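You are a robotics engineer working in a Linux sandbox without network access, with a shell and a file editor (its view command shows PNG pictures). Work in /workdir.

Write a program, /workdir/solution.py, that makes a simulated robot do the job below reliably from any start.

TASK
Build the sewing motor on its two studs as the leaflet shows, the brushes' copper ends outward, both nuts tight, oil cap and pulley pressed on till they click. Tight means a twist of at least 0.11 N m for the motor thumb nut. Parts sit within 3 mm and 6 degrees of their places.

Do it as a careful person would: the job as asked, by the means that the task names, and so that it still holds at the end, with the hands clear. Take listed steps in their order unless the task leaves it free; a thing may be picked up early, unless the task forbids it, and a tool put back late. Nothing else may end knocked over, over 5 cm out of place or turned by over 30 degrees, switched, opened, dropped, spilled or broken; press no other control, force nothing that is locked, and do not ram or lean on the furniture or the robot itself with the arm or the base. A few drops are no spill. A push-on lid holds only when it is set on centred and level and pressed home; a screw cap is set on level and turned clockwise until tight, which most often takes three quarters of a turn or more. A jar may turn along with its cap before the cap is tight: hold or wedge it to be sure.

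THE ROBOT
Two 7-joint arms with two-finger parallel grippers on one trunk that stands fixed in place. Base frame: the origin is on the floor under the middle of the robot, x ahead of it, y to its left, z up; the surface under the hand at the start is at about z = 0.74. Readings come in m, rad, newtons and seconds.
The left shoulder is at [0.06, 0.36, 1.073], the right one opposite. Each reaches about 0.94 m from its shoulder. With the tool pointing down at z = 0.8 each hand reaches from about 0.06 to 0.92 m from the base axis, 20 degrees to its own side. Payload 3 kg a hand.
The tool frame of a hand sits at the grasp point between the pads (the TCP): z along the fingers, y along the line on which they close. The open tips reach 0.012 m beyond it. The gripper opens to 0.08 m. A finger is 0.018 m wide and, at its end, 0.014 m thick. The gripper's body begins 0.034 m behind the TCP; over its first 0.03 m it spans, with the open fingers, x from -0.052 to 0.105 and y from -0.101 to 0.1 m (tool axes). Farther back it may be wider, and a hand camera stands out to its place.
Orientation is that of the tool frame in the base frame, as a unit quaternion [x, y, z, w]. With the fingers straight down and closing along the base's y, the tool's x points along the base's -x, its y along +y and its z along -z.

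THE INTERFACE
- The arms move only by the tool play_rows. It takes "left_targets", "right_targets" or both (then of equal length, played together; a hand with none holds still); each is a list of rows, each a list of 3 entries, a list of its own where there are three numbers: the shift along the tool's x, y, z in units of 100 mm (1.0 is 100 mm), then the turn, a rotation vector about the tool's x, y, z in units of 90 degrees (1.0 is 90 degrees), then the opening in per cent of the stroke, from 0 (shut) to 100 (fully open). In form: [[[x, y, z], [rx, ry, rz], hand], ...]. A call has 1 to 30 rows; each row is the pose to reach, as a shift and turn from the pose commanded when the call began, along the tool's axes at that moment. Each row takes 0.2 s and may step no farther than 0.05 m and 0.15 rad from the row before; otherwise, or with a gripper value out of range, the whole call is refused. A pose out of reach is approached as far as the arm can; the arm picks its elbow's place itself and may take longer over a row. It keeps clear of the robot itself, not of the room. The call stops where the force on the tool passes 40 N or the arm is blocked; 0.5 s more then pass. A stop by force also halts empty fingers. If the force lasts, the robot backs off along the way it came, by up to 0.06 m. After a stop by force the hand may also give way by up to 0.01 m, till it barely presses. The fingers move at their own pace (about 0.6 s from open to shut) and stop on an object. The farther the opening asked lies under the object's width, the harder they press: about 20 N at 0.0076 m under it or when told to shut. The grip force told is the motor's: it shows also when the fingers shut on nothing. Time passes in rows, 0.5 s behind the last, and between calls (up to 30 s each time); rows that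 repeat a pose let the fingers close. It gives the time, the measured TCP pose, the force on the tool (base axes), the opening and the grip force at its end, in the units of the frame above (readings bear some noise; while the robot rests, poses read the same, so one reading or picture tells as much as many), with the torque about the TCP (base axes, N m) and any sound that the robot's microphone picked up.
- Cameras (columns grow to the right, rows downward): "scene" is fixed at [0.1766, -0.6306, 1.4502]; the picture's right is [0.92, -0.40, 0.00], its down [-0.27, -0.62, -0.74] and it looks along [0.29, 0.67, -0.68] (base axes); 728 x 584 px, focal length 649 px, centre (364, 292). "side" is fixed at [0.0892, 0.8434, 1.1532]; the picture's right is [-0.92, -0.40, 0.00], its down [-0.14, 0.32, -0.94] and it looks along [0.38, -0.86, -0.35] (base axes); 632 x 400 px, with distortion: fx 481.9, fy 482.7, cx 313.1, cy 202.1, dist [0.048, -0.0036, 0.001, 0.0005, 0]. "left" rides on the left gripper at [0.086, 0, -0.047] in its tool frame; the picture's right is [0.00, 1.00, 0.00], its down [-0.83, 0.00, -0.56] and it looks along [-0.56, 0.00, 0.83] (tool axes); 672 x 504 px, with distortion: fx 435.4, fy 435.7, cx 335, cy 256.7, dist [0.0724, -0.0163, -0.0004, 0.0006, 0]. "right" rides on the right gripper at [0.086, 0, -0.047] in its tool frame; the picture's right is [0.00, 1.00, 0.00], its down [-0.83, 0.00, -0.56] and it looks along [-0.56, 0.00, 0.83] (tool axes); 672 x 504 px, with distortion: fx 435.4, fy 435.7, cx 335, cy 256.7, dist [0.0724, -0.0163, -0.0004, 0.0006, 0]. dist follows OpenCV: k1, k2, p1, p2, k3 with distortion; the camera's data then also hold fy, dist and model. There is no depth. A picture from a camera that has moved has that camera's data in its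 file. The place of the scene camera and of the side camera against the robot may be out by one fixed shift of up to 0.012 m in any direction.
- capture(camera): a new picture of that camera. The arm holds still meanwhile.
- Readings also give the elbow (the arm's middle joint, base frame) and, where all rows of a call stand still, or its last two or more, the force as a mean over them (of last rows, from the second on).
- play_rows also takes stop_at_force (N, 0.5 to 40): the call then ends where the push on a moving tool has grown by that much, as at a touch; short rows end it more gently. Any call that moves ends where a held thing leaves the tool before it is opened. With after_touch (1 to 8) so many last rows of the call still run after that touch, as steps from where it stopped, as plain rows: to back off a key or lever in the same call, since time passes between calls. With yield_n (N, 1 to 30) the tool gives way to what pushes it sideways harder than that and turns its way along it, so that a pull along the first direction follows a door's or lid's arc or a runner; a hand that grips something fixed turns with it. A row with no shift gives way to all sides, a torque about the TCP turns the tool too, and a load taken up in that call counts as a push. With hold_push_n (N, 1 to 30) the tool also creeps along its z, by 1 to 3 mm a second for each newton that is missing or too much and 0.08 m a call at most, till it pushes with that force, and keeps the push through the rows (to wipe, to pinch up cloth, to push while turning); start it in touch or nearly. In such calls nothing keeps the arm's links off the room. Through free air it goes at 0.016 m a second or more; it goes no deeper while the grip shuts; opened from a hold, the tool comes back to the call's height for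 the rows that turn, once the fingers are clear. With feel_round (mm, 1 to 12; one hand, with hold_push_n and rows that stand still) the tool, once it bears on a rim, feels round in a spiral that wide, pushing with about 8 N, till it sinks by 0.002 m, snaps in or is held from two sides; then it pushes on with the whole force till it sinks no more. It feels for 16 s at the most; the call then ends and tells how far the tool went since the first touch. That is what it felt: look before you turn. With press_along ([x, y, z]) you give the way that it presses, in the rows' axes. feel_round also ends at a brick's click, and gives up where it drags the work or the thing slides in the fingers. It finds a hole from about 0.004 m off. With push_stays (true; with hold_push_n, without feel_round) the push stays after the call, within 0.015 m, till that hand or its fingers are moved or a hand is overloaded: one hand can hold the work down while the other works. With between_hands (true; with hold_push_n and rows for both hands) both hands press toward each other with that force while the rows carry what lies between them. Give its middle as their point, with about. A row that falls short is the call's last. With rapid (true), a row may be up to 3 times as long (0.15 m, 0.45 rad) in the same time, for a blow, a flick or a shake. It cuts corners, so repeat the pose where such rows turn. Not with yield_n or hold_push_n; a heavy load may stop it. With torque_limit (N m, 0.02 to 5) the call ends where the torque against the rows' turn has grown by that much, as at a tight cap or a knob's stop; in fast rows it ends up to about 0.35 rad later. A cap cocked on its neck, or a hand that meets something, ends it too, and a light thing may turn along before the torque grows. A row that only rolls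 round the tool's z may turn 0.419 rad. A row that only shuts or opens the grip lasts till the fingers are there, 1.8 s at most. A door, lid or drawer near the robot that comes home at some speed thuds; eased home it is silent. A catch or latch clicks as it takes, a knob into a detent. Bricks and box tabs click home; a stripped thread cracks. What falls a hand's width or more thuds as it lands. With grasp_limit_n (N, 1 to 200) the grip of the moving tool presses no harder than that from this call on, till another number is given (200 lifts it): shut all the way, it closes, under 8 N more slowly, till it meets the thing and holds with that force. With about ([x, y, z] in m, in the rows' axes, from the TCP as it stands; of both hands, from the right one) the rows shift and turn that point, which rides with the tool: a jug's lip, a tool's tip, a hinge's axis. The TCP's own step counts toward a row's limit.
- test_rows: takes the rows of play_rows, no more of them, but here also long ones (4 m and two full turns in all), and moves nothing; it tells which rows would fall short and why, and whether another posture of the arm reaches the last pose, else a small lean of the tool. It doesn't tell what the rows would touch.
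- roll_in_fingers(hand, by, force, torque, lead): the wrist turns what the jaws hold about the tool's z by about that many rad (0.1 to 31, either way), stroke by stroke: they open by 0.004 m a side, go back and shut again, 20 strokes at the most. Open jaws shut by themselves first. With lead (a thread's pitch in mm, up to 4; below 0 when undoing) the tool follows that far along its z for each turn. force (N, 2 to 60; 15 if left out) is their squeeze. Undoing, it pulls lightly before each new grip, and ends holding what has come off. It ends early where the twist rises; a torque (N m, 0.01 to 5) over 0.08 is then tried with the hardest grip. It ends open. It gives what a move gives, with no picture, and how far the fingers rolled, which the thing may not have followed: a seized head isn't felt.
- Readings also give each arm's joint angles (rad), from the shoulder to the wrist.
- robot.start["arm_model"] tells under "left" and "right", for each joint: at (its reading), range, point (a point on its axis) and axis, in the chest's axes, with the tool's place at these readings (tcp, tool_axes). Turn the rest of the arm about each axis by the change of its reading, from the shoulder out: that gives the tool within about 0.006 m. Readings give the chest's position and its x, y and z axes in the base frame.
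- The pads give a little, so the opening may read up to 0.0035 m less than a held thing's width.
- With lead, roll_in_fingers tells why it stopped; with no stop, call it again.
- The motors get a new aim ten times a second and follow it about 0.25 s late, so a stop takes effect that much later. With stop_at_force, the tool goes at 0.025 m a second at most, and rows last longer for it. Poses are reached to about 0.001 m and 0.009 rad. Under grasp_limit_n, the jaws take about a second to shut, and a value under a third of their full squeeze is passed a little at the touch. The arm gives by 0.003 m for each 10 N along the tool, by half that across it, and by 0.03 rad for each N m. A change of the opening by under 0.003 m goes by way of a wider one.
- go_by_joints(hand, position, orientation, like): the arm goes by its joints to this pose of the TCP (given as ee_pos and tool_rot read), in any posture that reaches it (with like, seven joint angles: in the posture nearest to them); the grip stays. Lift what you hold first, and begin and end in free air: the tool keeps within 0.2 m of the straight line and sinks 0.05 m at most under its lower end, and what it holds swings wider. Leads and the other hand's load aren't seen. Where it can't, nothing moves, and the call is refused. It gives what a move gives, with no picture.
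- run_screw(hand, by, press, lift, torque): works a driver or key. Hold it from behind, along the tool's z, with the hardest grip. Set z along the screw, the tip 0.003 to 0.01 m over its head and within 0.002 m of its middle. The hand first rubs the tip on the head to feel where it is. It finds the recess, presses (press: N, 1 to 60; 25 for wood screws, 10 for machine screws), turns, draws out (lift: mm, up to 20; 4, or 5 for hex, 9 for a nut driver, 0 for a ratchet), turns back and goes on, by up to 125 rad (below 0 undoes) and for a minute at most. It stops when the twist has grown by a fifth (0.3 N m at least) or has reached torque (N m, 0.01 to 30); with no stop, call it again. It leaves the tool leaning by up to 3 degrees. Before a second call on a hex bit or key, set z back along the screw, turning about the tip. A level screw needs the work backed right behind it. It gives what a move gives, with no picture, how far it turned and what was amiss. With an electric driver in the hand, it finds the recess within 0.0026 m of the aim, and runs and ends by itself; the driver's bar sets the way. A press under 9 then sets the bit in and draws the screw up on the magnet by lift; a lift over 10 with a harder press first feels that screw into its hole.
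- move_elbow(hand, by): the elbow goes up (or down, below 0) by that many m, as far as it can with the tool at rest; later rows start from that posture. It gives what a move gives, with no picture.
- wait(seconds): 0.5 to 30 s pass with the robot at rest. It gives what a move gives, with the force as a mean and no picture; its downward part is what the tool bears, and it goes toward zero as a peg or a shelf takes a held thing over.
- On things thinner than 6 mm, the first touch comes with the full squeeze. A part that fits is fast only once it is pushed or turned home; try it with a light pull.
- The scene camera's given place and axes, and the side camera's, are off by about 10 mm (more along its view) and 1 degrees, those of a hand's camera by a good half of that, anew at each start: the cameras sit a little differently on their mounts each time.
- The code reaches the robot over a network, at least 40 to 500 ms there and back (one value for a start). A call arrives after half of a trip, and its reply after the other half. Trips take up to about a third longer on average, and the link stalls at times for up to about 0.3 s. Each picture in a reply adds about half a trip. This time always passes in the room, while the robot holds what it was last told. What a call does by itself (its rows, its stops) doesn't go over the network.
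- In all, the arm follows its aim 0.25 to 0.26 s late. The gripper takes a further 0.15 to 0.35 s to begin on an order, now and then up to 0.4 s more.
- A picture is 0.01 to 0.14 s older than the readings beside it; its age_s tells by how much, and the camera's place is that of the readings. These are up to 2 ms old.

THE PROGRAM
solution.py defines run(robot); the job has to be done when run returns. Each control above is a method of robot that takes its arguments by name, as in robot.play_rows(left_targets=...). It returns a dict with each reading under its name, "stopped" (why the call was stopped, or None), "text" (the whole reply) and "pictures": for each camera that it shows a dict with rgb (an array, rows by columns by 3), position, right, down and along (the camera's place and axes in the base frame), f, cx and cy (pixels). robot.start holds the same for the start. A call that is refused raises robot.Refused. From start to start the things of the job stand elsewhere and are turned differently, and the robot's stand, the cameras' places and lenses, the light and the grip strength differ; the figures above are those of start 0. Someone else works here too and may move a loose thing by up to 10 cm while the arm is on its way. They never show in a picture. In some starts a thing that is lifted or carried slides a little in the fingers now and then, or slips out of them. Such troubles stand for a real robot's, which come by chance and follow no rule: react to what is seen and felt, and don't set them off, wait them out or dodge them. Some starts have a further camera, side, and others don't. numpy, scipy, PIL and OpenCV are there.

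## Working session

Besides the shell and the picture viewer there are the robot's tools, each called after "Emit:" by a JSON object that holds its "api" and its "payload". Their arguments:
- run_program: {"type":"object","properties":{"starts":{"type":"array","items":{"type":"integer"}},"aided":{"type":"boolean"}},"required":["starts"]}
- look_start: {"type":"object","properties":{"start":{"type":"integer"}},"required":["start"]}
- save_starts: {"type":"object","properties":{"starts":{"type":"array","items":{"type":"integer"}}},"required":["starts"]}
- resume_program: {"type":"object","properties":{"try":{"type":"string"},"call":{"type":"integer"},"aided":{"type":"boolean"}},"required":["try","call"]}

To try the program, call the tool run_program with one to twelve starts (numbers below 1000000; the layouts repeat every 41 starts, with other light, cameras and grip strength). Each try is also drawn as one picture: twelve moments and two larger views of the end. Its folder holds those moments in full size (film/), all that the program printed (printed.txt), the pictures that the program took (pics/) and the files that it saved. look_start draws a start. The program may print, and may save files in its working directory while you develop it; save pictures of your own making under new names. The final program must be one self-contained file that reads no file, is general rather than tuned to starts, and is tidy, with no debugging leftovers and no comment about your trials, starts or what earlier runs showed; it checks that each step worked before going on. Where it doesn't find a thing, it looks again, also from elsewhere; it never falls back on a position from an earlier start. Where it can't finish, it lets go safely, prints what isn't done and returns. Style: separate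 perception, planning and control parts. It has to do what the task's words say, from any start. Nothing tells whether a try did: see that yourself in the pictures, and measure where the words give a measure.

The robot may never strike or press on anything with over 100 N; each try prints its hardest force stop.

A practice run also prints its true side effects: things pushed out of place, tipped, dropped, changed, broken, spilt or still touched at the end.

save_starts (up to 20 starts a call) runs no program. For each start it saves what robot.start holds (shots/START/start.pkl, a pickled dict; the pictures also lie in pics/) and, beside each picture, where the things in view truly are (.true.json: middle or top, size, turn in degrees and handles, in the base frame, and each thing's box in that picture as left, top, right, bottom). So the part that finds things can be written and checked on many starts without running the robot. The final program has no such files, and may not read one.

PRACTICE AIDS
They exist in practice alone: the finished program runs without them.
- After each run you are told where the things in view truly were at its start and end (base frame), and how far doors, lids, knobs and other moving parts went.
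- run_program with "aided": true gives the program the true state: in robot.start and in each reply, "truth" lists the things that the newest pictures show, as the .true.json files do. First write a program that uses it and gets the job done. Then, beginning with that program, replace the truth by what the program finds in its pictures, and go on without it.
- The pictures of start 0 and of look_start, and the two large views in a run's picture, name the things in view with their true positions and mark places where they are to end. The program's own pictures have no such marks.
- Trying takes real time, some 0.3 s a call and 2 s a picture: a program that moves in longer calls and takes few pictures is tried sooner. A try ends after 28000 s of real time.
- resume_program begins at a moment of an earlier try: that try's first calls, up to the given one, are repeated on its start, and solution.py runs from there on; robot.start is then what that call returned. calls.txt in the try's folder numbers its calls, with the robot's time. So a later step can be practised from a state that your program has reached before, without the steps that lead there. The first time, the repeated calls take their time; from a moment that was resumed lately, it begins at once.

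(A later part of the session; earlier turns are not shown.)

```bash
cd /workdir; cat src/a_head.py src/b_geom.py src/c_kit.py src/d_view.py
```

```text
"""Builds the sewing motor on its two studs, in the order of the leaflet.

Sections: geometry (frames and part shapes), perception (pictures, finding and measuring parts),
planning (reach and clearance), control (arm moves) and the job itself.
Lengths are in metres; the part drawings are in millimetres.
"""
import copy
import functools
import heapq
import itertools

import cv2
import numpy as np
from scipy import ndimage, optimize
from scipy.spatial.transform import Rotation

MM = 0.001
DEG = np.pi / 180
TABLE_Z = 0.740
BOARD_Z = 0.752
X, Y, Z = np.eye(3)


class Trouble(Exception):
    """A step went wrong in a way that a new attempt may cure."""


class MotorMoved(Trouble):
    """The motor isn't at its known place."""


# ======================================================================================
# Geometry: frames
# ======================================================================================

def unit(v):
    v = np.asarray(v, float)
    return v / np.maximum(np.linalg.norm(v, axis=-1, keepdims=True), 1e-12)


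def turn(vector):
    return Rotation.from_rotvec(vector).as_matrix()


def turn_vector(R):
    return Rotation.from_matrix(R).as_rotvec()


def frame(p=(0, 0, 0), R=None):
    T = np.eye(4)
    T[:3, 3] = p
    if R is not None:
        T[:3, :3] = R
    return T


def upright(p, yaw=0.0):
    return frame(p, turn(Z * yaw))


def inverse(T):
    return frame(-T[:3, :3].T @ T[:3, 3], T[:3, :3].T)


def apply(T, points):
    return np.asarray(points) @ T[:3, :3].T + T[:3, 3]


def shifted(T, by):
    return frame(T[:3, 3] + by, T[:3, :3])


def nudged(T, step):
    """T after a shift step[:3] and a turn step[3:] about its own origin, both in the outer axes."""
    return frame(T[:3, 3] + step[:3], turn(step[3:]) @ T[:3, :3])


def gap_between(A, B):
    """Distance and angle between two frames."""
    return (np.linalg.norm(A[:3, 3] - B[:3, 3]), np.linalg.norm(turn_vector(A[:3, :3].T @ B[:3, :3])))


def yaw_of(T):
    return np.arctan2(T[1, 0], T[0, 0])


def tilt_of(T):
    return np.arccos(np.clip(T[2, 2], -1, 1))


def wrap(angle, period=2 * np.pi):
    return (angle + period / 2) % period - period / 2


def swing(a, b):
    """The smallest turn that takes direction a to direction b."""
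    a, b = unit(a), unit(b)
    axis = np.cross(a, b)
    if np.linalg.norm(axis) < 1e-9 and a @ b < 0:
        return turn(np.pi * unit(np.cross(a, X if abs(a[0]) < 0.9 else Y)))
    return turn(unit(axis) * np.arctan2(np.linalg.norm(axis), a @ b))


def in_polygon(polygon, x, y):
    inside = np.zeros(np.shape(x), bool)
    for (x0, y0), (x1, y1) in zip(polygon, np.roll(polygon, -1, axis=0)):
        if y0 != y1:
            inside ^= ((y0 > y) != (y1 > y)) & (x < x0 + (y - y0) * (x1 - x0) / (y1 - y0))
    return inside


# ======================================================================================
# Geometry: solids, drawn in millimetres
# ======================================================================================

def line_edge(a, b, pitch=1.5):
    """Points along a straight edge, each with its direction (n x 6)."""
    a, b = np.array(a, float), np.array(b, float)
    n = max(2, int(np.linalg.norm(b - a) / pitch))
    return np.c_[a + np.outer((np.arange(n) + 0.5) / n, b - a), np.tile(unit(b - a), (n, 1))]


def ring_edge(radius, z, at=(0, 0), pitch=1.5):
    n = max(20, int(2 * np.pi * radius / pitch))
    a = (np.arange(n) + 0.5) * 2 * np.pi / n
    return np.c_[at[0] + radius * np.cos(a), at[1] + radius * np.sin(a), np.full(n, z), -np.sin(a), np.cos(a), 0 * a]


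def limb_edges(a, b, at, eye):
    """The two outlines, seen from eye, of the cone between the profile points a and b (radius, z)."""
    (r0, z0), (r1, z1) = a, b
    if abs(z1 - z0) < 2:
        return []
    d = eye[:2] - at
    cosine = (r0 + (r1 - r0) * (eye[2] - z0) / (z1 - z0)) / max(np.linalg.norm(d), 1e-9)
    if abs(cosine) >= 1:
        return []
    angles = np.arctan2(d[1], d[0]) + np.arccos(cosine) * np.array([1, -1])
    return [line_edge([at[0] + r0 * np.cos(t), at[1] + r0 * np.sin(t), z0],
                      [at[0] + r1 * np.cos(t), at[1] + r1 * np.sin(t), z1]) for t in angles]


class Lathe:
    """A closed profile of (radius, z) points turned about a vertical axis; a third entry marks a smooth corner."""

    plain = False

    def __init__(self, profile, at=(0, 0)):
        self.profile = np.array([p[:2] for p in profile], float)
        self.at = np.array(at, float)
        self.rings = [ring_edge(p[0], p[1], at) for p in profile if len(p) == 2 and p[0] > 0]

    def edges(self, eye):
        out = list(self.rings)
        for a, b in zip(self.profile, self.profile[1:]):
            if b[1] > a[1] and max(a[0], b[0]) > 0:
                out += limb_edges(a, b, self.at, eye)
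        return out

    def inside(self, P):
        return in_polygon(self.profile, np.hypot(P[:, 0] - self.at[0], P[:, 1] - self.at[1]), P[:, 2])


class Block:
    """A box, with its corners cut off by a round wall if radius is given, and with bores (x, y, radius, depth).

    A plain one only fills space and shows no edges.
    """

    def __init__(self, x, y, z, radius=None, bores=(), plain=False):
        self.x, self.y, self.z, self.radius, self.bores, self.plain = x, y, z, radius, bores, plain
        edges = []
        for h in z:
            edges += [line_edge([x[0], v, h], [x[1], v, h]) for v in y]
            edges += [line_edge([u, y[0], h], [u, y[1], h]) for u in x]
        corners = list(itertools.product(x, y))
        if radius:
            edges += [ring_edge(radius, h) for h in z]
            corners += [(s * np.sqrt(radius ** 2 - v * v), v) for v in y for s in (1, -1) if abs(v) < radius]
            corners += [(u, s * np.sqrt(radius ** 2 - u * u)) for u in x for s in (1, -1) if abs(u) < radius]
        edges += [line_edge([u, v, z[0]], [u, v, z[1]]) for u, v in corners]
        for u, v, r, depth in bores:
            edges += [ring_edge(r, z[1], (u, v)), ring_edge(r, z[1] - depth, (u, v))]
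        self.fixed = self.within_outline(np.vstack(edges))

    def within_outline(self, E):
        return E[self.in_outline(E, 0.01)]

    def in_outline(self, P, margin=0.0):
        ok = np.ones(len(P), bool)
        for k, (low, high) in enumerate((self.x, self.y, self.z)):
            ok &= (P[:, k] > low - margin) & (P[:, k] < high + margin)
        if self.radius:
            ok &= np.hypot(P[:, 0], P[:, 1]) < self.radius + margin
        return ok

    def edges(self, eye):
        limbs = limb_edges((self.radius, self.z[0]), (self.radius, self.z[1]), np.zeros(2), eye) if self.radius else []
        return [self.fixed] + [self.within_outline(E) for E in limbs]

    def inside(self, P):
        ok = self.in_outline(P)
        for u, v, r, depth in self.bores:
            ok &= (np.hypot(P[:, 0] - u, P[:, 1] - v) > r) | (P[:, 2] < self.z[1] - depth)
        return ok


class Prism:
    """A closed profile of (y, z) points drawn out from -half to half along x."""

    plain = False

    def __init__(self, profile, half):
        self.profile, self.half = np.array(profile, float), half
        self.fixed = [line_edge([-half, *a], [half, *a]) for a in profile]
        self.fixed += [line_edge([x, *a], [x, *b]) for a, b in zip(profile, profile[1:] + profile[:1]) for x in (half, -half)]

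    def edges(self, eye):
        return self.fixed

    def inside(self, P):
        return (np.abs(P[:, 0]) < self.half) & in_polygon(self.profile, P[:, 1], P[:, 2])


class Shape:
    """A part: solids in its own frame. It tells which of its edges a camera sees."""

    SIGHT_STEPS = np.r_[0.4, 0.8, np.cumsum(np.linspace(0.6, 3.5, 64)) + 0.8]

    def __init__(self, *solids):
        self.solids = solids
        self.points = np.vstack([E[:, :3] for s in solids for E in s.edges(np.array([0, 0, 1e6]))]) * MM
        self.low, self.high = self.points.min(0), self.points.max(0)
        self.middle = (self.low + self.high) / 2
        self.radius = np.linalg.norm(self.points - self.middle, axis=1).max()
        self.volume = np.prod(self.high - self.low)
        self._sketches = {}

    def skin(self):
        """Points spread over the surface, some 3 mm apart."""
        axes = [np.arange(low + 0.3 * MM, high, 3 * MM) for low, high in zip(self.low, self.high)]
        grid = np.stack(np.meshgrid(*axes, indexing="ij"), -1)
        solid = self.inside(grid.reshape(-1, 3)).reshape(grid.shape[:3])
        return np.vstack([self.points[::2], grid[solid & ~ndimage.binary_erosion(solid)]])

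    def core(self):
        """Some points that lie well within the outline, from whichever side it is seen."""
        points = self.middle + 0.85 * (self.skin - self.middle)
        return points[np.linspace(0, len(points) - 1, 80).astype(int)]

    def inside(self, points):
        near = np.flatnonzero(np.all((points > self.low) & (points < self.high), axis=1))
        out = np.zeros(len(points), bool)
        P = points[near] / MM
        for solid in self.solids:
            out[near] |= solid.inside(P)
        return out

    def hides(self, points, eye):
        """For each point, whether this shape stands between it and the eye (own frame)."""
        ways = unit(eye - points)
        skip = np.maximum(0, np.sum((self.middle - points) * ways, axis=1) - self.radius)
        steps = skip[:, None] + self.SIGHT_STEPS[self.SIGHT_STEPS * MM < 2 * self.radius] * MM
        probes = points[:, None] + steps[..., None] * ways[:, None]
        return self.inside(probes.reshape(-1, 3)).reshape(steps.shape).any(axis=1)

    def seen_edges(self, eye):
        E = np.vstack([E for solid in self.solids if not solid.plain for E in solid.edges(eye / MM)])
        E[:, :3] *= MM
        return E[~self.hides(E[:, :3], eye)]

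    def sketch(self, eye):
        """Some of the edges seen from about where eye is; cheap enough to try many poses."""
        way = np.round(6 * unit(eye - self.middle))
        key = tuple(way)
        if key not in self._sketches:
            edges = self.seen_edges(self.middle + 0.3 * unit(way + 0.01))
            self._sketches[key] = edges[np.linspace(0, len(edges) - 1, min(len(edges), 140)).astype(int)]
        return self._sketches[key]


# ======================================================================================
# The hand, the bench and the parts
# ======================================================================================

FULL_OPENING, FINGER_TIP = 0.08, 0.012
BOARD_HALF = np.array([0.153, 0.399])
BOARD_GREEN = np.array([88, 120, 95])
LEAFLET_HALF, LEAFLET_LEAN, LEAFLET_TOP = 0.2125, 22 * DEG, 1.02
BIN_FRONT, BIN_SIDE, BIN_TOP = 0.075, 0.405, 0.8005
TABLE_FRONT = -0.2
STUD = 26.5
STUD_TOP = BOARD_Z + 0.146
LOWEST_BETWEEN_STUDS = BOARD_Z + 0.0585
STROKE = 100 * DEG
STAND_DEPTH = 12 * MM

# Each colour is a line between two tints (log red / green, log blue / green), from shade to shine.
PALETTE = {"board": [(-0.33, -0.24), (-0.26, -0.18)], "table": [(0.17, -0.25), (0.27, -0.36)],
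           "dark": [(0.02, 0.02), (-0.12, -0.08)], "steel": [(0.02, 0.02), (-0.14, -0.1)],
           "cream": [(0, -0.03), (0.05, -0.16)], "brass": [(0.02, -0.3), (0.5, -1.15)],
           "resin": [(0.15, -0.03), (0.6, -0.28)], "copper": [(0.36, -0.36), (0.65, -0.85)],
           "red": [(0.55, -0.05), (1, -0.1)], "blue": [(-0.14, 0.22), (-0.35, 0.55)]}


def hand_boxes(opening, load=None):
    """The hand and its load (points) as boxes in the tool frame (n x 2 x 3); the first three are a finger, and y counts both ways."""
    if load is not None:
        return np.vstack([hand_boxes(opening), [[load.min(0) * [1, 0, 1], [load[:, 0].max(), np.abs(load[:, 1]).max(), load[:, 2].max()]]]])
    h = opening / 2 / MM
    return MM * np.array([[(-9.5, h, -5), (9.5, h + 14.5, 12.2)],
                          [(-10.5, h, -14), (10.5, h + 20.5, -5)],
                          [(-12, h, -34), (12, h + 26, -14)],
                          [(-23, 0, -90), (23, 104, -32)],
                          [(-55, 0, -85), (-23, 19, -42)],
                          [(78, 0, -95), (108, 17, -50)],
                          [(60, 0, -95), (114, 17, -60)],
                          [(23, 0, -105), (60, 9, -74)],
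                          [(-39, 0, -110), (39, 39, -86)],
                          [(-52, 0, -200), (52, 52, -104)]])


def box_corners(boxes):
    picks = np.array(list(itertools.product((0, 1), repeat=3)))
    corners = np.where(picks, boxes[:, None, 1], boxes[:, None, 0]).reshape(-1, 3)
    return np.vstack([corners, corners * [1, -1, 1]])


def housing(z, x=(-35, 35), bores=(), inset=0.0):
    """A slice of the motor's outline: a disc with two flats."""
    return Block(x, (inset - 26.9, 26.9 - inset), z, 33.9 - inset, bores)


def cheeks(z, gap, hole=None):
    return [housing(z, sorted((s * gap, s * 35)), [(s * STUD, 0, hole, z[1] - z[0])] if hole else []) for s in (1, -1)]


def bores(middle, depth):
    return [(0, 0, middle, depth), (STUD, 0, 3.15, depth), (-STUD, 0, 3.15, depth)]


def tube(outer, inner, height):
    return Lathe([(inner, 0), (outer, 0), (outer, height), (inner, height)])


def brush_holder(s):
    return ([Block(sorted((t * 3.8, t * 5.8)), sorted((s * 9.8, s * 27)), (2.7, 6.7)) for t in (1, -1)]
            + [Block((-3.8, 3.8), sorted((s * 25.3, s * 27)), (2.7, 6.7)),
               Block((-3.8, 3.8), sorted((s * 9.8, s * 11.2)), (2.7, 5.2))])


def coil(s):
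    return [Block(sorted((t * 8, t * 14)), sorted((s * 16, s * 22)), (41.5, 47.5), plain=True) for t in (1, -1)] + [
        Block((-8, 8), sorted((s * 19.5, s * 24.5)), (41.5, 47.5), plain=True)]


UP, DOWN = np.eye(3), turn(Y * np.pi)
ON_X, ON_X_TOO, ON_Y = turn(Y * np.pi / 2), turn(Y * -np.pi / 2), turn(X * -np.pi / 2)


class Kind:
    """A sort of part: its shape and colours, the ways it may lie, and the turn after which it looks the same."""

    def __init__(self, name, solids, colours, rests=(UP,), period=0.0):
        self.name, self.shape, self.colours, self.rests, self.period = name, Shape(*solids), colours, rests, period


BASE = Kind("motor base", [Block((-54.3, 54.3), (-44.3, 44.3), (0.3, 21.6)), housing((21.6, 31.6), bores=[(0, 0, 8.5, 6.1)]),
                           *cheeks((31.6, 41.8), 19.2),
                           *[Lathe([(0, 41.8), (2.4, 41.8), (2.4, 144.8, 0), (1.6, 146), (0, 146)], (x, 0))
                             for x in (STUD, -STUD)]], ["dark", "steel"], period=np.pi)
BUSH = Kind("bearing bush", [Lathe([(3.4, 0), (7.95, 0, 0), (7.95, 0.5), (7.95, 12.9), (7, 14), (4.85, 14), (3.9, 11.8)])],
            ["brass"], (UP, DOWN, ON_X))
WICK = Kind("oil wick", [tube(14, 8.5, 6.8)], ["cream"])
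PLATE = Kind("brush plate", [housing((0, 2.7), bores=[(0, 0, 9.4, 2.7)]), *cheeks((2.7, 15.9), 19.1, 3),
                             *brush_holder(1), *brush_holder(-1)], ["resin", "brass"], (UP, DOWN), np.pi)
BRUSH = Kind("carbon brush", [Block((-2.9, 2.9), (5.2, 7.9), (0, 11.8)),
< truncated lines 380-397 >
..., (4.3, 0), (10.95, 0), (10.95, 2), (6.85, 5), (6.85, 7.1, 0),
                                (10.95, 10), (10.95, 14.2), (9.5, 15.8), (0, 15.8)])], ["steel"], (UP, DOWN, ON_X))
STAND = Kind("armature stand", [Lathe([(3.8, 0), (20, 0), (20, 14), (3.8, 14)])], ["table"])
EMPTY_PEG = Kind("empty peg", [Lathe([(0, 0), (12, 0), (12, 9), (3, 9), (3, 20), (0, 20)])], ["table"])

# What sits on the board's own pegs: where, and how high its underside is (board frame, mm).
PEGS = [(FAN, (-15, -125, 6)), (WASHER, (-15, -195, 9)), (WICK, (-95, 186, 6)), (WICK, (-95, -186, 6)),
        (SLEEVE, (-95, -250, 4)), (SLEEVE, (-95, -310, 4)), (STAND, (40, 255, 0))]
LOOSE = [FIELD, PLATE, SHIELD, ARMATURE, CAP, PULLEY, NUT, NUT, BUSH, BUSH, BRUSH, BRUSH]


def look_alikes(kind):
    return next((group for group in ([BUSH, NUT], [CAP, PULLEY]) if kind in group), [kind])


class Part:
    """One thing of a kind, with its pose in the base frame."""

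    def __init__(self, kind, pose, on_peg=False):
        self.kind, self.shape, self.pose, self.on_peg = kind, kind.shape, pose, on_peg
        self.merit = 0.0

    @property
    def middle(self):
        return apply(self.pose, self.shape.middle)

    @property
    def top(self):
        return apply(self.pose, self.shape.points)[:, 2].max()

    @property
    def footprint(self):
        """How far it reaches from its middle, seen from above."""
        return np.linalg.norm((apply(self.pose, self.shape.points) - self.middle)[:, :2], axis=1).max()


def turned_like(part, pose):
    """A part's pose, turned about its own axis as near to the given one as its symmetry allows."""
    change, period = yaw_of(inverse(part.pose) @ pose), part.kind.period
    return part.pose @ upright((0, 0, 0), np.round(change / period) * period if period else change)


class Step:
    """One part of the leaflet, with heights in millimetres over the board.

    seat is where its underside belongs, and entry how high that is when it begins to slip over or into something.
    The fingertips hold it tips over its underside, and lead ahead of the tool's middle, which keeps the hand off the studs.
    """

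    def __init__(self, name, kind, seat, entry, tips, yaw=0, lead=0, width=0, play=0.6):
        self.name, self.kind, self.seat, self.entry = name, kind, upright(np.array(seat) * MM, yaw * DEG), BOARD_Z + entry * MM
        self.tips, self.lead, self.width, self.play = tips * MM, lead * MM, width * MM, play * MM
        self.over_shaft = entry > 148


STEPS = [Step("lower bush", BUSH, (0, 0, 25), 31.6, 9.5, lead=0.7, play=0.2),
         Step("lower wick", WICK, (0, 0, 31.6), 39, 2.3, lead=0.7),
         Step("brush plate", PLATE, (0, 0, 42), 146, 1.2, lead=0.7),
         Step("first brush", BRUSH, (0, 17, 44.8), 48.7, 5.5, lead=0.7, play=0.3),
         Step("second brush", BRUSH, (0, -17, 44.8), 48.7, 5.5, yaw=180, lead=0.7, play=0.3),
         Step("field stack", FIELD, (0, 0, 58), 146, 22, lead=0.7),
         Step("armature", ARMATURE, (0, 0, 27), 100, 99, width=6.2),
         Step("fan", FAN, (0, 0, 104.8), 149, 0.5),
         Step("thrust washer", WASHER, (0, 0, 113.6), 149, 0.3),
         Step("upper shield", SHIELD, (0, 0, 100), 146, 13),
         Step("upper bush", BUSH, (0, 0, 118.5), 149, 8),
         Step("upper wick", WICK, (0, 0, 125), 132.5, 1.2),
         Step("oil cap", CAP, (0, 0, 125), 149, 2.5),
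         Step("first sleeve", SLEEVE, (STUD, 0, 125), 146, 3),
         Step("second sleeve", SLEEVE, (-STUD, 0, 125), 146, 3),
         Step("first nut", NUT, (STUD, 0, 135), 146, 5),
         Step("second nut", NUT, (-STUD, 0, 135), 146, 5),
         Step("pulley", PULLEY, (0, 0, 137), 149, 6)]


class Motor:
    """The base and what has been fitted on it."""

    def __init__(self, base):
        self.base, self.parts = base, [base]

    def last(self, kind):
        return [part for part in self.parts if part.kind is kind][-1]

    def seat(self, step):
        return self.base.pose @ step.seat

    def way_in(self, step):
        """The seat, moved to where the part stands that guides this one in."""
        seat = self.seat(step)
        if step.kind is BRUSH:
            return self.last(PLATE).pose @ frame(Z * (BOARD_Z - self.last(PLATE).pose[2, 3])) @ step.seat
        if step.kind is WICK:
            seat[:2, 3] = self.last(BUSH).middle[:2]
        if step.over_shaft:
            seat[:2, 3] = apply(self.last(ARMATURE).pose, Z * ARMATURE.shape.high[2])[:2]
        return seat

    def move_to(self, pose):
        change = pose @ inverse(self.base.pose)
        for part in self.parts[1:]:
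            part.pose = change @ part.pose
        self.base.pose = pose


# ======================================================================================
# Perception: pictures and edge fitting
# ======================================================================================

CAMERA_PITCH = np.arctan2(0.5618, 0.8273)
CAMERA_MOUNT = frame([0.086, 0, -0.047], turn(Y * -CAMERA_PITCH) @ turn(Z * np.pi / 2))


def tint_gap(tints, colours):
    """How far each tint lies from the nearest of the named colours."""
    gaps = []
    for a, b in np.array([PALETTE[name] for name in colours], float):
        share = np.clip((tints[:, :2] - a) @ (b - a) / np.sum((b - a) ** 2), 0, 1)
        gaps.append(np.linalg.norm(tints[:, :2] - a - np.outer(share, b - a), axis=1))
    return np.min(gaps, axis=0)


class Camera:
    """A hand camera: where it sits in the tool frame, and the gains that take out its colour cast."""

    def __init__(self, side):
        self.side = side
        self.mount = CAMERA_MOUNT
        self.balance = np.ones(3)


class View:
    """One picture from a hand camera, with its lens and the tool pose it was taken from."""

    SECTORS = 8
    SLOPE_STEPS = 512
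    RIM = 80

    def __init__(self, picture, camera, tcp, opening):
        self.rgb = np.asarray(picture["rgb"])
        self.camera, self.opening = camera, opening
        axes = Rotation.from_matrix(np.array([picture["right"], picture["down"], picture["along"]], float).T)
        self.read_tool = frame(tcp, axes.as_matrix() @ CAMERA_MOUNT[:3, :3].T)
        self.tool = self.read_tool
        self.focal = np.array([picture["f"], picture.get("fy", picture["f"])])
        self.centre = np.array([picture["cx"], picture["cy"]])
        self.dist = np.array(picture.get("dist", np.zeros(5)), float)
        self.mask_fingers()

    def mask_fingers(self):
        """Marks as usable all of the picture but its rim and the fingers."""
        self.usable = np.zeros(self.rgb.shape[:2], np.uint8)
        self.usable[4:-3, 3:-3] = 1
        for corners in box_corners(hand_boxes(self.opening)[:3]).reshape(-1, 8, 3):
            hull = cv2.convexHull(self.project(corners, self.camera.mount).astype(np.int32))
            cv2.fillConvexPoly(self.usable, hull, 0)

    @property
    def pose(self):
        """The camera's frame: x right, y down, z along."""
        return self.tool @ self.camera.mount

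    @property
    def eye(self):
        return self.pose[:3, 3]

    def project(self, points, pose=None):
        P = apply(inverse(self.pose if pose is None else pose), points)
        x, y = np.moveaxis(np.clip(P[..., :2] / np.maximum(P[..., 2:], 1e-3), -1.5, 1.5), -1, 0)
        k1, k2, p1, p2, k3 = self.dist
        r2 = x * x + y * y
        gain = 1 + r2 * (k1 + r2 * (k2 + r2 * k3))
        return np.stack([x * gain + 2 * p1 * x * y + p2 * (r2 + 2 * x * x),
                         y * gain + 2 * p2 * x * y + p1 * (r2 + 2 * y * y)], -1) * self.focal + self.centre

    def on_plane(self, pixels, z):
        K = np.array([[self.focal[0], 0, self.centre[0]], [0, self.focal[1], self.centre[1]], [0, 0, 1]])
        flat = cv2.undistortPoints(np.array(pixels, float).reshape(-1, 1, 2), K, self.dist).reshape(-1, 2)
        rays = np.c_[flat, np.ones(len(flat))] @ self.pose[:3, :3].T
        return self.eye + rays * ((z - self.eye[2]) / np.minimum(rays[:, 2:], -1e-3))

    def scale_at(self, point):
        """Pixels per metre."""
        return self.focal[0] / max((point - self.eye) @ self.pose[:3, 2], 0.02)

    @staticmethod
    def sample(image, pixels):
        pixels = np.asarray(pixels, np.float32)
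        flat = pixels.reshape(-1, 2)
        padded = np.zeros((max(1, -(-len(flat) // 256)) * 256, 2), np.float32)
        padded[:len(flat)] = flat
        out = cv2.remap(image, padded.reshape(-1, 256, 2), None, cv2.INTER_LINEAR)
        return out.reshape((-1,) + image.shape[2:])[:len(flat)].reshape(pixels.shape[:-1] + image.shape[2:])

    def shows(self, pixels):
        return self.sample(self.usable, pixels) > 0

    def tints(self, pixels):
        """The colours at these pixels as log(red / green), log(blue / green) and log(green)."""
        r, g, b = np.log(self.sample(self.rgb, pixels) * self.camera.balance + 6).T
        return np.c_[r - g, b - g, g]

    def colour_share(self, points, colours):
        """How many of the points show one of the colours rather than the board, the table or some other."""
        pixels = self.project(points)
        tints = self.tints(pixels[self.shows(pixels)])
        own, ground = tint_gap(tints, colours), tint_gap(tints, ["board", "table"])
        return np.sum((own < 0.17) & (own < ground + 0.02) | (tints[:, 2] > 5.4) & (ground > 0.12)) / max(len(tints), 1)

    def slopes(self):
        """How the colour changes along the rows and down the columns; about SLOPE_STEPS at a plain edge."""
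        smooth = cv2.GaussianBlur(self.rgb.astype(np.float32), (0, 0), 0.7)
        scale = 0.045 * (cv2.GaussianBlur(smooth.mean(2), (0, 0), 6) + 45)[..., None]
        return [(cv2.Scharr(smooth, cv2.CV_32F, *d) * (self.SLOPE_STEPS / 32) / scale).astype(np.int16) for d in ((1, 0), (0, 1))]

    def edge_strength(self, pixels, normals):
        gx, gy = (self.sample(g, pixels) / np.float32(self.SLOPE_STEPS) for g in self.slopes)
        nx, ny = normals[..., :1], normals[..., 1:]
        across = np.sum((gx * nx + gy * ny) ** 2, -1)
        along = np.sum((gy * nx - gx * ny) ** 2, -1)
        return np.sqrt(np.maximum(across - 2 * along, 0) / 3)

    def edge_maps(self):
        """For each direction of an edge's normal: how surely such an edge runs near each pixel (0 to 255), within a rim."""
        gx, gy = (g / np.float32(self.SLOPE_STEPS) for g in self.slopes)
        xx, xy, yy = ((a * b).sum(2) for a, b in ((gx, gx), (gx, gy), (gy, gy)))
        maps = []
        for angle in np.arange(self.SECTORS) * np.pi / self.SECTORS:
            c, s = np.float32(np.cos(angle)), np.float32(np.sin(angle))
            across = c * c * xx + 2 * c * s * xy + s * s * yy
            strength = np.sqrt(np.maximum(3 * across - 2 * (xx + yy), 0) / 3)
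            maps.append(cv2.GaussianBlur(np.clip(strength - 0.2, 0, 1), (0, 0), 1.0) * 255)
        return np.pad(np.array(maps, np.uint8), [(0, 0), (self.RIM, self.RIM), (self.RIM, self.RIM)])


class Outline:
    """The edges of a shape that one view should show, and where the picture has them."""

    def __init__(self, view, edges):
        self.view = view
        self.points, self.ways = edges[:, :3], edges[:, 3:]

    @classmethod
    def of(cls, view, shape, pose, screens=(), most=500):
        """Leaves out what the picture doesn't hold and what the parts in screens hide."""
        edges = shape.seen_edges(apply(inverse(pose), view.eye))
        edges = edges[view.shows(view.project(apply(pose, edges[:, :3])))]
        edges = edges[::1 + len(edges) // most]
        for other in screens:
            to_other = inverse(other.pose)
            edges = edges[~other.shape.hides(apply(to_other @ pose, edges[:, :3]), apply(to_other, view.eye))]
        return cls(view, edges)

    def placed(self, pose):
        pixels, ahead = self.view.project(apply(pose, [self.points, self.points + 1e-4 * self.ways]))
        ways = unit(ahead - pixels)
        return pixels, np.c_[-ways[:, 1], ways[:, 0]]

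    def slide(self, pose, reach):
        """The shift within reach pixels that lays the outline best on the picture's edges, and its merit."""
        pixels, normals = self.placed(pose)
        maps, reach = self.view.edge_maps, min(reach, View.RIM - 20)
        sectors = np.round(np.arctan2(normals[:, 1], normals[:, 0]) / np.pi * len(maps)).astype(int) % len(maps)
        windows = np.lib.stride_tricks.sliding_window_view(maps, (2 * reach + 1,) * 2, axis=(1, 2))
        u, v = np.round(pixels).astype(int).T + View.RIM - reach
        ok = (u >= 0) & (v >= 0) & (u < windows.shape[2]) & (v < windows.shape[1])
        total = windows[sectors[ok], v[ok], u[ok]].sum(0, dtype=np.uint32)
        v, u = np.unravel_index(total.argmax(), total.shape)
        return np.array([u, v]) - reach, total.max() / (255 * max(len(pixels), 1))

    def match(self, pose, reach):
        """For each edge point: its normal, how far along it the picture's edge lies (pixels), and a weight."""
        pixels, normals = self.placed(pose)
        steps = np.arange(-reach - 1, reach + 1.01, 0.5)
        S = self.view.edge_strength(pixels[:, None] + steps[:, None] * normals[:, None], normals[:, None])
        peak = (S[:, 1:-1] >= S[:, :-2]) & (S[:, 1:-1] > S[:, 2:])
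        merit = peak * S[:, 1:-1] / (S[:, 1:-1] + 1) * np.exp(-(steps[1:-1] / reach) ** 2)
        rows, k = np.arange(len(S)), merit.argmax(1) + 1
        before, best, after = S[rows, k - 1], S[rows, k], S[rows, k + 1]
        misses = steps[k] + 0.25 * np.clip((before - after) / np.minimum(before - 2 * best + after, -1e-6), -1, 1)
        return normals, misses, np.clip(best - 0.25, 0, 1) * (merit.max(1) > 0)

    def pulls(self, pose, normals):
        """The edge points in the base frame, and how far each goes along its normal per metre that it shifts."""
        points = apply(pose, self.points)
        pixels = self.view.project(points + 1e-6 * np.vstack([np.eye(3), [0, 0, 0]])[:, None])
        return points, np.sum((pixels[:3] - pixels[3]) * normals, -1).T / 1e-6

    def support(self, pose):
        """For each edge point, how well the picture bears it out (0 to 1)."""
        _, misses, weights = self.match(pose, 2)
        return weights * np.exp(-(misses / 1.2) ** 2)


def leverage(points, pulls, centre, axes=np.eye(3)):
    """How edge points answer to a shift and a turn about centre, both told in axes (n x 6)."""
    return np.c_[pulls @ axes, np.cross(points - centre, pulls) @ axes]


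def robust_step(misses, weights, slopes, scale, prior, offset):
    """One Gauss-Newton step that plays down stray edges; prior is each unknown's spread about -offset."""
    step = np.zeros(slopes.shape[1])
    for _ in range(3):
        w = weights / (1 + ((misses - slopes @ step) / scale) ** 2) ** 2
        normal = slopes.T @ (slopes * w[:, None]) + np.diag(1 / prior ** 2)
        step = np.linalg.solve(normal, slopes.T @ (w * misses) - offset / prior ** 2)
    return step
```

```bash
cd /workdir; sed -n 95,125p src/c_kit.py; cat src/e1_calib.py src/e2_find.py
```

```text
WICK = Kind("oil wick", [tube(14, 8.5, 6.8)], ["cream"])
PLATE = Kind("brush plate", [housing((0, 2.7), bores=[(0, 0, 9.4, 2.7)]), *cheeks((2.7, 15.9), 19.1, 3),
                             *brush_holder(1), *brush_holder(-1)], ["resin", "brass"], (UP, DOWN), np.pi)
BRUSH = Kind("carbon brush", [Block((-2.9, 2.9), (5.2, 7.9), (0, 11.8)),
                              Prism([(5.2, 0), (5.2, 11.8), (-7.8, 11.8), (-7.8, 3.3), (-5.3, 3.3), (-5.3, 0)], 2.9)],
             ["dark", "copper"], (UP, ON_X, ON_X_TOO, DOWN), 2 * np.pi)
COPPER_END = MM * np.array([(x, 6.55, z) for x in (-1.5, 0, 1.5) for z in (-0.1, 11.9)]
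                           + [(x, 6.55, z) for x in (-3, 3) for z in (4, 6, 8, 10)])
FIELD = Kind("field stack", [housing((0, 41.5), bores=bores(18.3, 41.5)), *coil(1), *coil(-1)], ["dark", "copper"],
             (UP, ON_Y), np.pi)
ARMATURE = Kind("armature", [Lathe([(0, 0), (1.9, 0), (3.1, 1.5, 0), (3.1, 12), (5.2, 12), (7.8, 18.9), (7.8, 30), (15.4, 34, 0),
                                    (16.9, 38), (16.9, 67), (13.3, 73.2, 0), (5.4, 75), (5.4, 78), (3.1, 78), (3.1, 120.5, 0),
                                    (1.9, 122), (0, 122)])], ["dark", "steel", "copper"], (ON_X,))
FAN = Kind("fan", [Lathe([(3.4, 0), (19.8, 0, 0), (19.8, 0.9), (6.45, 0.9, 0), (6.45, 8.5), (3.4, 8.5)])], ["cream"], (UP, DOWN))
WASHER = Kind("thrust washer", [tube(7.95, 3.4, 3.5)], ["red"])
SHIELD = Kind("upper shield", [housing((19.2, 24.6), bores=bores(8.7, 5.4), inset=0.3), *cheeks((0, 19.2), 20.8)], ["dark"],
              (UP, DOWN), np.pi)
CAP = Kind("oil cap", [Lathe([(15.4, 0), (16.9, 0), (16.9, 7.5), (16, 10), (4, 10), (4, 8.5), (15.4, 8.5)])], ["steel"], (UP, DOWN))
SLEEVE = Kind("stud sleeve", [tube(5.85, 2.85, 9.9)], ["blue"], (UP, ON_X))
NUT = Kind("thumb nut", [Lathe([(2.75, 0), (5.35, 0), (5.35, 4.9), (8.9, 4.9), (8.9, 12.8), (7.9, 13.9), (2.75, 13.9)])],
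           ["brass"], (UP, DOWN, ON_X))
PULLEY = Kind("pulley", [Lathe([(0, 11, 0), (3.2, 11, 0), (3.2, 1.2), (4.3, 0), (10.95, 0), (10.95, 2), (6.85, 5), (6.85, 7.1, 0),
                                (10.95, 10), (10.95, 14.2), (9.5, 15.8), (0, 15.8)])], ["steel"], (UP, DOWN, ON_X))
STAND = Kind("armature stand", [Lathe([(3.8, 0), (20, 0), (20, 14), (3.8, 14)])], ["table"])
EMPTY_PEG = Kind("empty peg", [Lathe([(0, 0), (12, 0), (12, 9), (3, 9), (3, 20), (0, 20)])], ["table"])

# What sits on the board's own pegs: where, and how high its underside is (board frame, mm).
PEGS = [(FAN, (-15, -125, 6)), (WASHER, (-15, -195, 9)), (WICK, (-95, 186, 6)), (WICK, (-95, -186, 6)),
        (SLEEVE, (-95, -250, 4)), (SLEEVE, (-95, -310, 4)), (STAND, (40, 255, 0))]
LOOSE = [FIELD, PLATE, SHIELD, ARMATURE, CAP, PULLEY, NUT, NUT, BUSH, BUSH, BRUSH, BRUSH]



# ======================================================================================
# Perception: the board, and how the cameras sit
# ======================================================================================

def top_view(view, origin, half, pitch, z):
    """The picture laid out on the level z round origin (rows along its x): colours, and where it is known."""
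    x, y = np.meshgrid(*[np.arange(-h, h + pitch / 2, pitch) for h in half], indexing="ij")
    pixels = view.project(apply(frame([*origin[:2, 3], z], origin[:3, :3]), np.stack([x, y, 0 * x], -1)))
    return view.sample(view.rgb, pixels).astype(np.float32), view.shows(pixels)


def is_green(rgb):
    r, g, b = np.moveaxis(np.asarray(rgb, np.float32), -1, 0)
    return (g > 1.12 * r + 2) & (g > 1.08 * b + 2)


def balance_colours(views):
    """Sets each camera's gains so that the board has its own green."""
    for camera in {view.camera for view in views}:
        pixels = np.vstack([view.rgb[::4, ::4].reshape(-1, 3) for view in views if view.camera is camera])
        camera.balance = BOARD_GREEN / np.median(pixels[is_green(pixels)], axis=0)


def find_strip(views, marks, around, half, z, size, merit_of, yaws):
    """Where a rectangle of that size stands out best in a map of the pixels that marks picks: (merit, pose)."""
    pitch, half = 0.003, np.array(half)
    tops = [top_view(view, around, half, pitch, z) for view in views]
    votes = np.sign(sum(known * (2.0 * marks(rgb) - 1) for rgb, known in tops)).astype(np.float32)
    cells, middle = np.round(np.array(size) / pitch / 2).astype(int) * 2 + 1, (np.array(votes.shape) - 1) / 2
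    best = -np.inf, None
    for yaw in yaws:
        warp = cv2.getRotationMatrix2D(tuple(middle[::-1]), -yaw / DEG, 1)
        merit = merit_of(cv2.blur(cv2.warpAffine(votes, warp, votes.shape[::-1]), tuple(cells[::-1]),
                                  borderType=cv2.BORDER_CONSTANT))
        if merit.max() > best[0]:
            offset = (np.array(np.unravel_index(merit.argmax(), merit.shape)) - middle) * pitch
            best = merit.max(), upright([*around[:2, 3], z], yaw_of(around) + yaw) @ frame([*offset, 0])
    return best


def find_board(views):
    """The board's pose, from its green face."""
    merit, pose = find_strip(views, is_green, frame([0.55, 0, 0]), (0.51, 0.9), BOARD_Z, 2 * BOARD_HALF - 0.008,
                             lambda inside: inside, np.arange(-15, 16) * DEG)
    if merit < 0.45:
        raise Trouble("the board isn't in sight")
    return pose


def find_leaflet(views, board):
    """The middle of the leaflet's foot, where its paper meets the table; None if it isn't clear."""
    def is_paper(rgb):
        return (rgb[..., 0] < 1.4 * rgb[..., 2]) & (rgb[..., 0] > 0.9 * rgb[..., 1]) & (rgb.min(-1) > 45)

    merit, pose = find_strip(views, is_paper, board @ frame(X * (BOARD_HALF[0] + 0.06)), (0.15, 0.48), TABLE_Z,
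                             (0.009, 2 * LEAFLET_HALF), lambda paper: paper - np.roll(paper, 3, axis=0),
                             np.arange(-15, 15.1, 0.5) * DEG)
    return pose @ frame(X * -0.0045) if merit > 0.9 else None


def finger_edges(opening):
    """The straight edges that a hand camera sees of its own fingers, in the tool frame."""
    h = opening / 2 / MM
    lines = [((h + 1.5, 9.7), (h + 8.5, 9.7)), ((h + 9.6, -2), (h + 9.6, 8)), ((h + 14.45, -2), (h + 14.45, 8))]
    edges = np.vstack([line_edge((8.8, s * a[0], a[1]), (8.8, s * b[0], b[1]), 0.8) for a, b in lines for s in (1, -1)])
    return edges * [MM, MM, MM, 1, 1, 1]


def calibrate(views, things):
    """Finds how the cameras sit on the hands and where the upright things stand, from many views of them."""
    cameras = list({view.camera.side: view.camera for view in views}.values())
    prior = np.r_[np.tile([8 * MM] * 3 + [1 * DEG] * 3, len(cameras)), np.tile([0.05, 0.05, 0.3], len(things)),
                  np.full(3 * len(views), 0.1 * MM)]
    first_thing, first_view = 6 * len(cameras), 6 * len(cameras) + 3 * len(things)
    offset = np.zeros(len(prior))

    def equations(k, outline, pose, reach):
        view = outline.view
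        if reach > 10:
            normals = outline.placed(pose)[1]
            shift, merit = outline.slide(pose, reach)
            misses, weights = normals @ shift, np.full(len(normals), merit ** 2)
        else:
            normals, misses, weights = outline.match(pose, reach)
        points, pulls = outline.pulls(pose, normals)
        slopes = np.zeros((len(points), len(prior)))
        slopes[:, 6 * cameras.index(view.camera):][:, :6] = -leverage(points, pulls, view.eye, view.tool[:3, :3])
        if k is not None:
            slopes[:, first_thing + 3 * k:][:, :3] = leverage(points, pulls, pose[:3, 3])[:, [0, 1, 5]]
            slopes[:, first_view + 3 * views.index(view):][:, :3] = -pulls
        return misses, weights, slopes

    for stage, reach in enumerate((40, 12, 5, 3, 3, 2, 2, 2)):
        if stage in (0, 2, 5):
            for view in views:
                view.mask_fingers()
            outlines = [(k, Outline.of(view, thing.shape, thing.pose, [t for t in things if t is not thing]))
                        for view in views for k, thing in enumerate(things)]
        rows = [equations(k, outline, things[k].pose, reach) for k, outline in outlines
                if len(outline.points) > (150 if reach > 10 else 20)]
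        if stage > 3:
            rows += [equations(None, Outline(view, finger_edges(view.opening)), view.tool, 2 * reach) for view in views]
        step = robust_step(*map(np.concatenate, zip(*rows)), max(1.0, reach / 2), prior, offset)
        offset += step
        for k, camera in enumerate(cameras):
            camera.mount = nudged(camera.mount, step[6 * k:6 * k + 6])
        for k, thing in enumerate(things):
            x, y, yaw = step[first_thing + 3 * k:][:3]
            thing.pose = nudged(thing.pose, np.array([x, y, 0, 0, 0, yaw]))
        for k, view in enumerate(views):
            view.tool = shifted(view.tool, step[first_view + 3 * k:][:3])


# ======================================================================================
# Perception: finding and measuring parts
# ======================================================================================

SMALL = 0.025
LIKELY, SURE, RARELY = 0.22, 0.45, 0.94
FLAT_SPREAD = np.array([6 * MM, 6 * MM, 0.03 * MM, 0.01 * DEG, 0.01 * DEG, 15 * DEG])
TIPPED_SPREAD = np.array([6 * MM, 6 * MM, 0.3 * MM, 4 * DEG, 4 * DEG, 15 * DEG])


def fit(views, shape, pose, spread, axes=np.eye(3), screens=(), reaches=(4, 3, 2, 2)):
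    """The pose near the given one that suits the views best; spread is how far it may be off along and about axes."""
    outlines = [o for o in (Outline.of(view, shape, pose, screens, 300) for view in views) if len(o.points) > 8]
    offset = np.zeros(6)
    for reach in reaches if outlines else ():
        middle, rows = apply(pose, shape.middle), []
        for outline in outlines:
            normals, misses, weights = outline.match(pose, reach)
            rows.append((misses, weights, leverage(*outline.pulls(pose, normals), middle, axes)))
        step = robust_step(*map(np.concatenate, zip(*rows)), max(1.0, reach / 2), spread, offset)
        offset += step
        pose = nudged(frame(middle), np.r_[axes @ step[:3], axes @ step[3:]]) @ shifted(pose, -middle)
    return pose


def seen_in(views, point, margin=0.0):
    """The views that show point, and margin round it."""
    ring = point + margin * np.array([[0, 0, 0], X, -X, Y, -Y])
    return [view for view in views if view.shows(view.project(ring)).all() and (point - view.eye) @ view.pose[:3, 2] > 0.03]


class Sighting(Part):
    """A part as some views suggest it: lying in one of its ways (rest) on a level, flat or tipped off the board's edge."""

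    def __init__(self, room, kind, rest, yaw, xy, level, tip):
        R = turn(room.edge_hinge(xy) * tip) @ turn(Z * yaw) @ rest
        super().__init__(kind, room.rest_pose(kind.shape, R, xy, level))
        self.room, self.rest, self.yaw, self.level, self.tip = room, rest, yaw, level, tip

    def can_rest(self):
        """Whether it neither floats beside the board nor sinks into it."""
        if self.level == BOARD_Z:
            return self.room.board_gap(self.middle) < 0.005
        points = apply(self.pose, self.shape.skin)
        return np.minimum(-self.room.board_gap(points), BOARD_Z - points[:, 2]).max() < 0.0025

    def resembles(self, other):
        period = self.kind.period if abs(self.rest[2, 2]) > 0.5 else 2 * np.pi
        turned = abs(wrap(self.yaw - other.yaw, period)) if period else 0
        return np.linalg.norm(self.middle - other.middle) + (turned + abs(self.tip - other.tip) / 3) * self.shape.radius < 0.003

    def refine(self, views, screens=()):
        for reaches in ((5, 3), (3, 2), (2, 2))[:3 if self.tip else 2]:
            self.pose = fit(views, self.shape, self.pose, TIPPED_SPREAD if self.tip else FLAT_SPREAD, screens=screens, reaches=reaches)
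            self.pose = self.room.rest_pose(self.shape, self.pose[:3, :3], self.middle, self.level)
        usual = self.rest is self.kind.rests[0] and not self.tip
        self.merit = merit_of(views, self, screens) * (1 if usual else RARELY) * (1 if self.can_rest() else 0.6)
        return self

    def again(self, view, screens=()):
        """The same sighting, measured anew in another view."""
        found = copy.copy(self)
        found.pose = shifted(self.pose, slid(view, self.shape, self.pose, 0.004)[1] - self.middle)
        return found.refine([view], screens)


def copper_lead(views, pose):
    """How much warmer a brush looks where its copper end should be than at its other end."""
    def warmth(view, points):
        points = points[~BRUSH.shape.hides(points, apply(inverse(pose), view.eye))]
        pixels = view.project(apply(pose, points))
        tints = view.tints(pixels[view.shows(pixels)])
        return np.mean(tints @ [1, -0.5, 0.3]) if len(tints) else np.nan

    leads = [warmth(view, COPPER_END) - warmth(view, COPPER_END * [1, -0.6, 1]) for view in views]
    return np.mean([lead for lead in leads if np.isfinite(lead)] or [0])


def colour_merit(views, part):
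    core = apply(part.pose, part.shape.core)
    merit = min(1.0, 0.25 + 1.25 * np.mean([view.colour_share(core, part.kind.colours) for view in views]))
    return merit * np.interp(copper_lead(views, part.pose), (0, 0.35), (0.5, 1)) if part.kind is BRUSH else merit


def edge_merit(views, part, screens=()):
    support = np.concatenate([Outline.of(view, part.shape, part.pose, screens, 300).support(part.pose) for view in views])
    return support.sum() / (len(support) + 10)


def merit_of(views, part, screens=()):
    """How well the views bear out a part's edges and colours (0 to 1)."""
    return edge_merit(views, part, screens) * colour_merit(views, part)


def slid(view, shape, pose, reach):
    """Where, within reach, the view bears out a shape best: the merit, and the place of the shape's middle."""
    middle = apply(pose, shape.middle)
    shift, merit = Outline(view, shape.sketch(apply(inverse(pose), view.eye))).slide(pose, int(reach * view.scale_at(middle)) + 1)
    return merit, view.on_plane(view.project(middle) + shift, middle[2])[0]


def levels_at(room, shape, rest, point):
    """The levels on which a shape near point may rest, each with an angle by which it is tipped off the board's edge."""
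    half, step = np.ptp(shape.points @ rest[:2].T, axis=0).max() / 2, BOARD_Z - TABLE_Z
    gap = room.board_gap(point)
    levels = [(BOARD_Z, 0)] * bool(gap < 0.014) + [(TABLE_Z, 0)] * bool(gap > -0.008)
    if half > 0.01 and -0.008 < gap < half + 0.008:
        levels += [(TABLE_Z, tip) for tip in np.linspace(np.arcsin(step / (2 * half)), np.arcsin(min(step / half, 0.72)), 3)]
    return levels


def guesses(room, view, kind, spot, reach):
    """For each way that a kind may lie, the best guesses within reach of spot, where the colours suit it too."""
    shape, scale, found = kind.shape, view.scale_at(spot), []
    for rest in kind.rests:
        period = kind.period if abs(rest[2, 2]) > 0.5 else 2 * np.pi
        yaws = np.linspace(0, period, int(np.clip(period * shape.radius * scale / 8, 10 * period / np.pi, 72)) or 1, endpoint=False)
        height = room.floor(spot) - ((shape.points - shape.middle) @ rest[2]).min()
        middle = view.on_plane(view.project(spot), height)[0]
        tries = [(*slid(view, shape, upright(middle, yaw) @ frame(-rest @ shape.middle, rest), reach), yaw) for yaw in yaws]
        for _, xy, yaw in sorted(tries, key=lambda t: -t[0])[:3]:
            for level, tip in levels_at(room, shape, rest, xy):
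                guess = Sighting(room, kind, rest, yaw, xy, level, tip)
                guess.pose = shifted(guess.pose, view.on_plane(view.project(xy), guess.middle[2])[0] - guess.middle)
                merit, middle = slid(view, shape, guess.pose, 0.006)
                guess = Sighting(room, kind, rest, yaw, middle, level, tip)
                guess.merit = merit * colour_merit([view], guess)
                found.append(guess)
    return sorted(found, key=lambda guess: -guess.merit)


def silhouette(view, part, grow=0):
    """The pixels that a part covers."""
    mask = np.zeros(view.usable.shape, np.uint8)
    pixels = view.project(apply(part.pose, part.shape.skin))
    width = int(np.ceil(0.0022 * view.scale_at(part.middle)))
    for u, v in np.unique(np.round(pixels / 2).astype(int) * 2, axis=0):
        cv2.circle(mask, (int(u), int(v)), width + grow, 1, -1)
    return mask > 0


def busy_spots(room, views, known):
    """Places on and round the board where a view has edges of more than one direction that no known part accounts for."""
    spots = []
    for view in views:
        free = view.usable > 0
        for part in known:
            if np.abs(view.project(part.middle) - view.centre).max() < 450:
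                free &= ~silhouette(view, part, 3)
        size = int(0.02 * view.scale_at(view.on_plane(view.centre, BOARD_Z)[0])) | 1
        maps = view.edge_maps[:, View.RIM:-View.RIM, View.RIM:-View.RIM]
        density = np.array([cv2.blur(edges * free.astype(np.float32), (size, size)) for edges in maps]) / 255
        busy = cv2.GaussianBlur(np.minimum(density, np.roll(density, len(density) // 2, axis=0)).max(0), (0, 0), size / 5)
        rows, columns = np.nonzero((busy == cv2.dilate(busy, np.ones((size, size)))) & (busy > 0.055) & free)
        for pixel, strength in zip(np.c_[columns, rows], busy[rows, columns]):
            spot = view.on_plane(pixel, BOARD_Z + 0.005)[0]
            sight = np.linspace(view.on_plane(pixel, TABLE_Z)[0], view.eye, 16)
            if room.may_hold(spot) and room.headroom(spot) > -0.006 and room.leaflet_gap(sight).min() > 0.001:
                spots.append((strength, spot, view))
    return spots


def overlap(a, b):
    """Whether two parts would take up the same room."""
    if np.linalg.norm(a.middle - b.middle) > a.shape.radius + b.shape.radius:
        return False
    small, large = sorted((a, b), key=lambda part: part.shape.radius)
    points = apply(inverse(large.pose) @ small.pose, small.shape.core)
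    return bool(np.mean(large.shape.inside(points)) > 0.1 or np.linalg.norm((a.middle - b.middle)[:2]) < 0.8 * np.sort(large.shape.high - large.shape.low)[1] / 2)


def best_at(room, views, kind, spot, view, known, reach=None):
    """The best sighting of one kind near a spot that view shows; None if there is no likely one."""
    rough = [guess for guess in guesses(room, view, kind, spot, reach or 0.7 * kind.shape.radius + 0.003)
             if not any(overlap(guess, part) for part in known)]
    started, found = [], []
    for guess in rough:
        alike = [other for other in started if other.rest is guess.rest and (other.level, bool(other.tip)) == (guess.level, bool(guess.tip))]
        if guess.merit > max(0.1, 0.7 * rough[0].merit) and len(alike) < 2 and not any(map(guess.resembles, alike)):
            started.append(guess)
            near = sorted(seen_in(views, guess.middle), key=lambda view: -view.scale_at(guess.middle))[:3] or [view]
            found.append(guess.refine(near, [p for p in known if np.linalg.norm(p.middle - guess.middle) < 0.13]))
    return max(found, key=lambda sighting: sighting.merit, default=None)


def likely_spots(kind, spots):
    """The spots that have a kind's colours round them, the best first, and no more than two at one place."""
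    radius = min(kind.shape.radius, 0.035)
    disc = np.array([[r * np.cos(a), r * np.sin(a), 0] for r in (0.15, 0.4, 0.65) for a in np.arange(0, 6.2, 0.4)]) * radius
    rated = [(strength * share, spot, view) for strength, spot, view in spots
             if (share := view.colour_share(spot + disc, kind.colours)) > 0.12]
    chosen = []
    for _, spot, view in sorted(rated, key=lambda rating: -rating[0]):
        if sum(np.linalg.norm(spot - other) < 0.6 * radius + 0.004 for other, _ in chosen) < 2:
            chosen.append((spot, view))
    return chosen


def find_parts(room, views, wanted, known):
    """Sightings of the wanted kinds among the things that aren't known; those that it doesn't find are left out."""
    spots, found, small = busy_spots(room, views, known), [], []
    for kind in sorted(set(wanted), key=lambda kind: -kind.shape.volume):
        rivals = [other for other in wanted if other in look_alikes(kind)]
        taken = [s for s in small if s.merit > SURE + 0.1 and s.kind not in rivals]
        sightings, sure = [], []
        for spot, view in likely_spots(kind, spots)[:24]:
            if len(sure) < len(rivals) and not any(covers(s, view, spot) for s in sure + taken):
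                sighting = best_at(room, views, kind, spot, view, known + found)
                if sighting and sighting.merit > LIKELY:
                    sightings.append(sighting)
                    sure += [sighting] * bool(sighting.merit > SURE and not any(overlap(sighting, s) for s in sure))
        if kind.shape.radius < SMALL:
            small += sightings
        elif sightings:
            found.append(max(sightings, key=lambda sighting: sighting.merit))
            spots = [(strength, spot, view) for strength, spot, view in spots if not covers(found[-1], view, spot)]
    return found + share_out(small, [kind for kind in wanted if kind.shape.radius < SMALL])


def covers(part, view, spot):
    """Whether, in a view, a part accounts for what is seen at spot."""
    gaps = np.linalg.norm(view.project(apply(part.pose, part.shape.skin)) - view.project(spot), axis=1)
    return gaps.min() < 0.003 * view.scale_at(spot)


def share_out(sightings, wanted):
    """Picks sightings at different places for the wanted kinds, so that their merits add up to the most."""
    places = []
    for sighting in sorted(sightings, key=lambda sighting: -sighting.merit):
        place = next((place for place in places if overlap(place[0], sighting)), None)
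        if place is None:
            places.append([sighting])
        else:
            place.append(sighting)
    best = [[next((s for s in place if s.kind is kind and s.merit > LIKELY), None) for kind in wanted] for place in places]
    merits = np.array([[s.merit if s else 0 for s in row] for row in best]).reshape(len(places), len(wanted))
    return [best[k][n] for k, n in zip(*optimize.linear_sum_assignment(-merits)) if best[k][n]]
```

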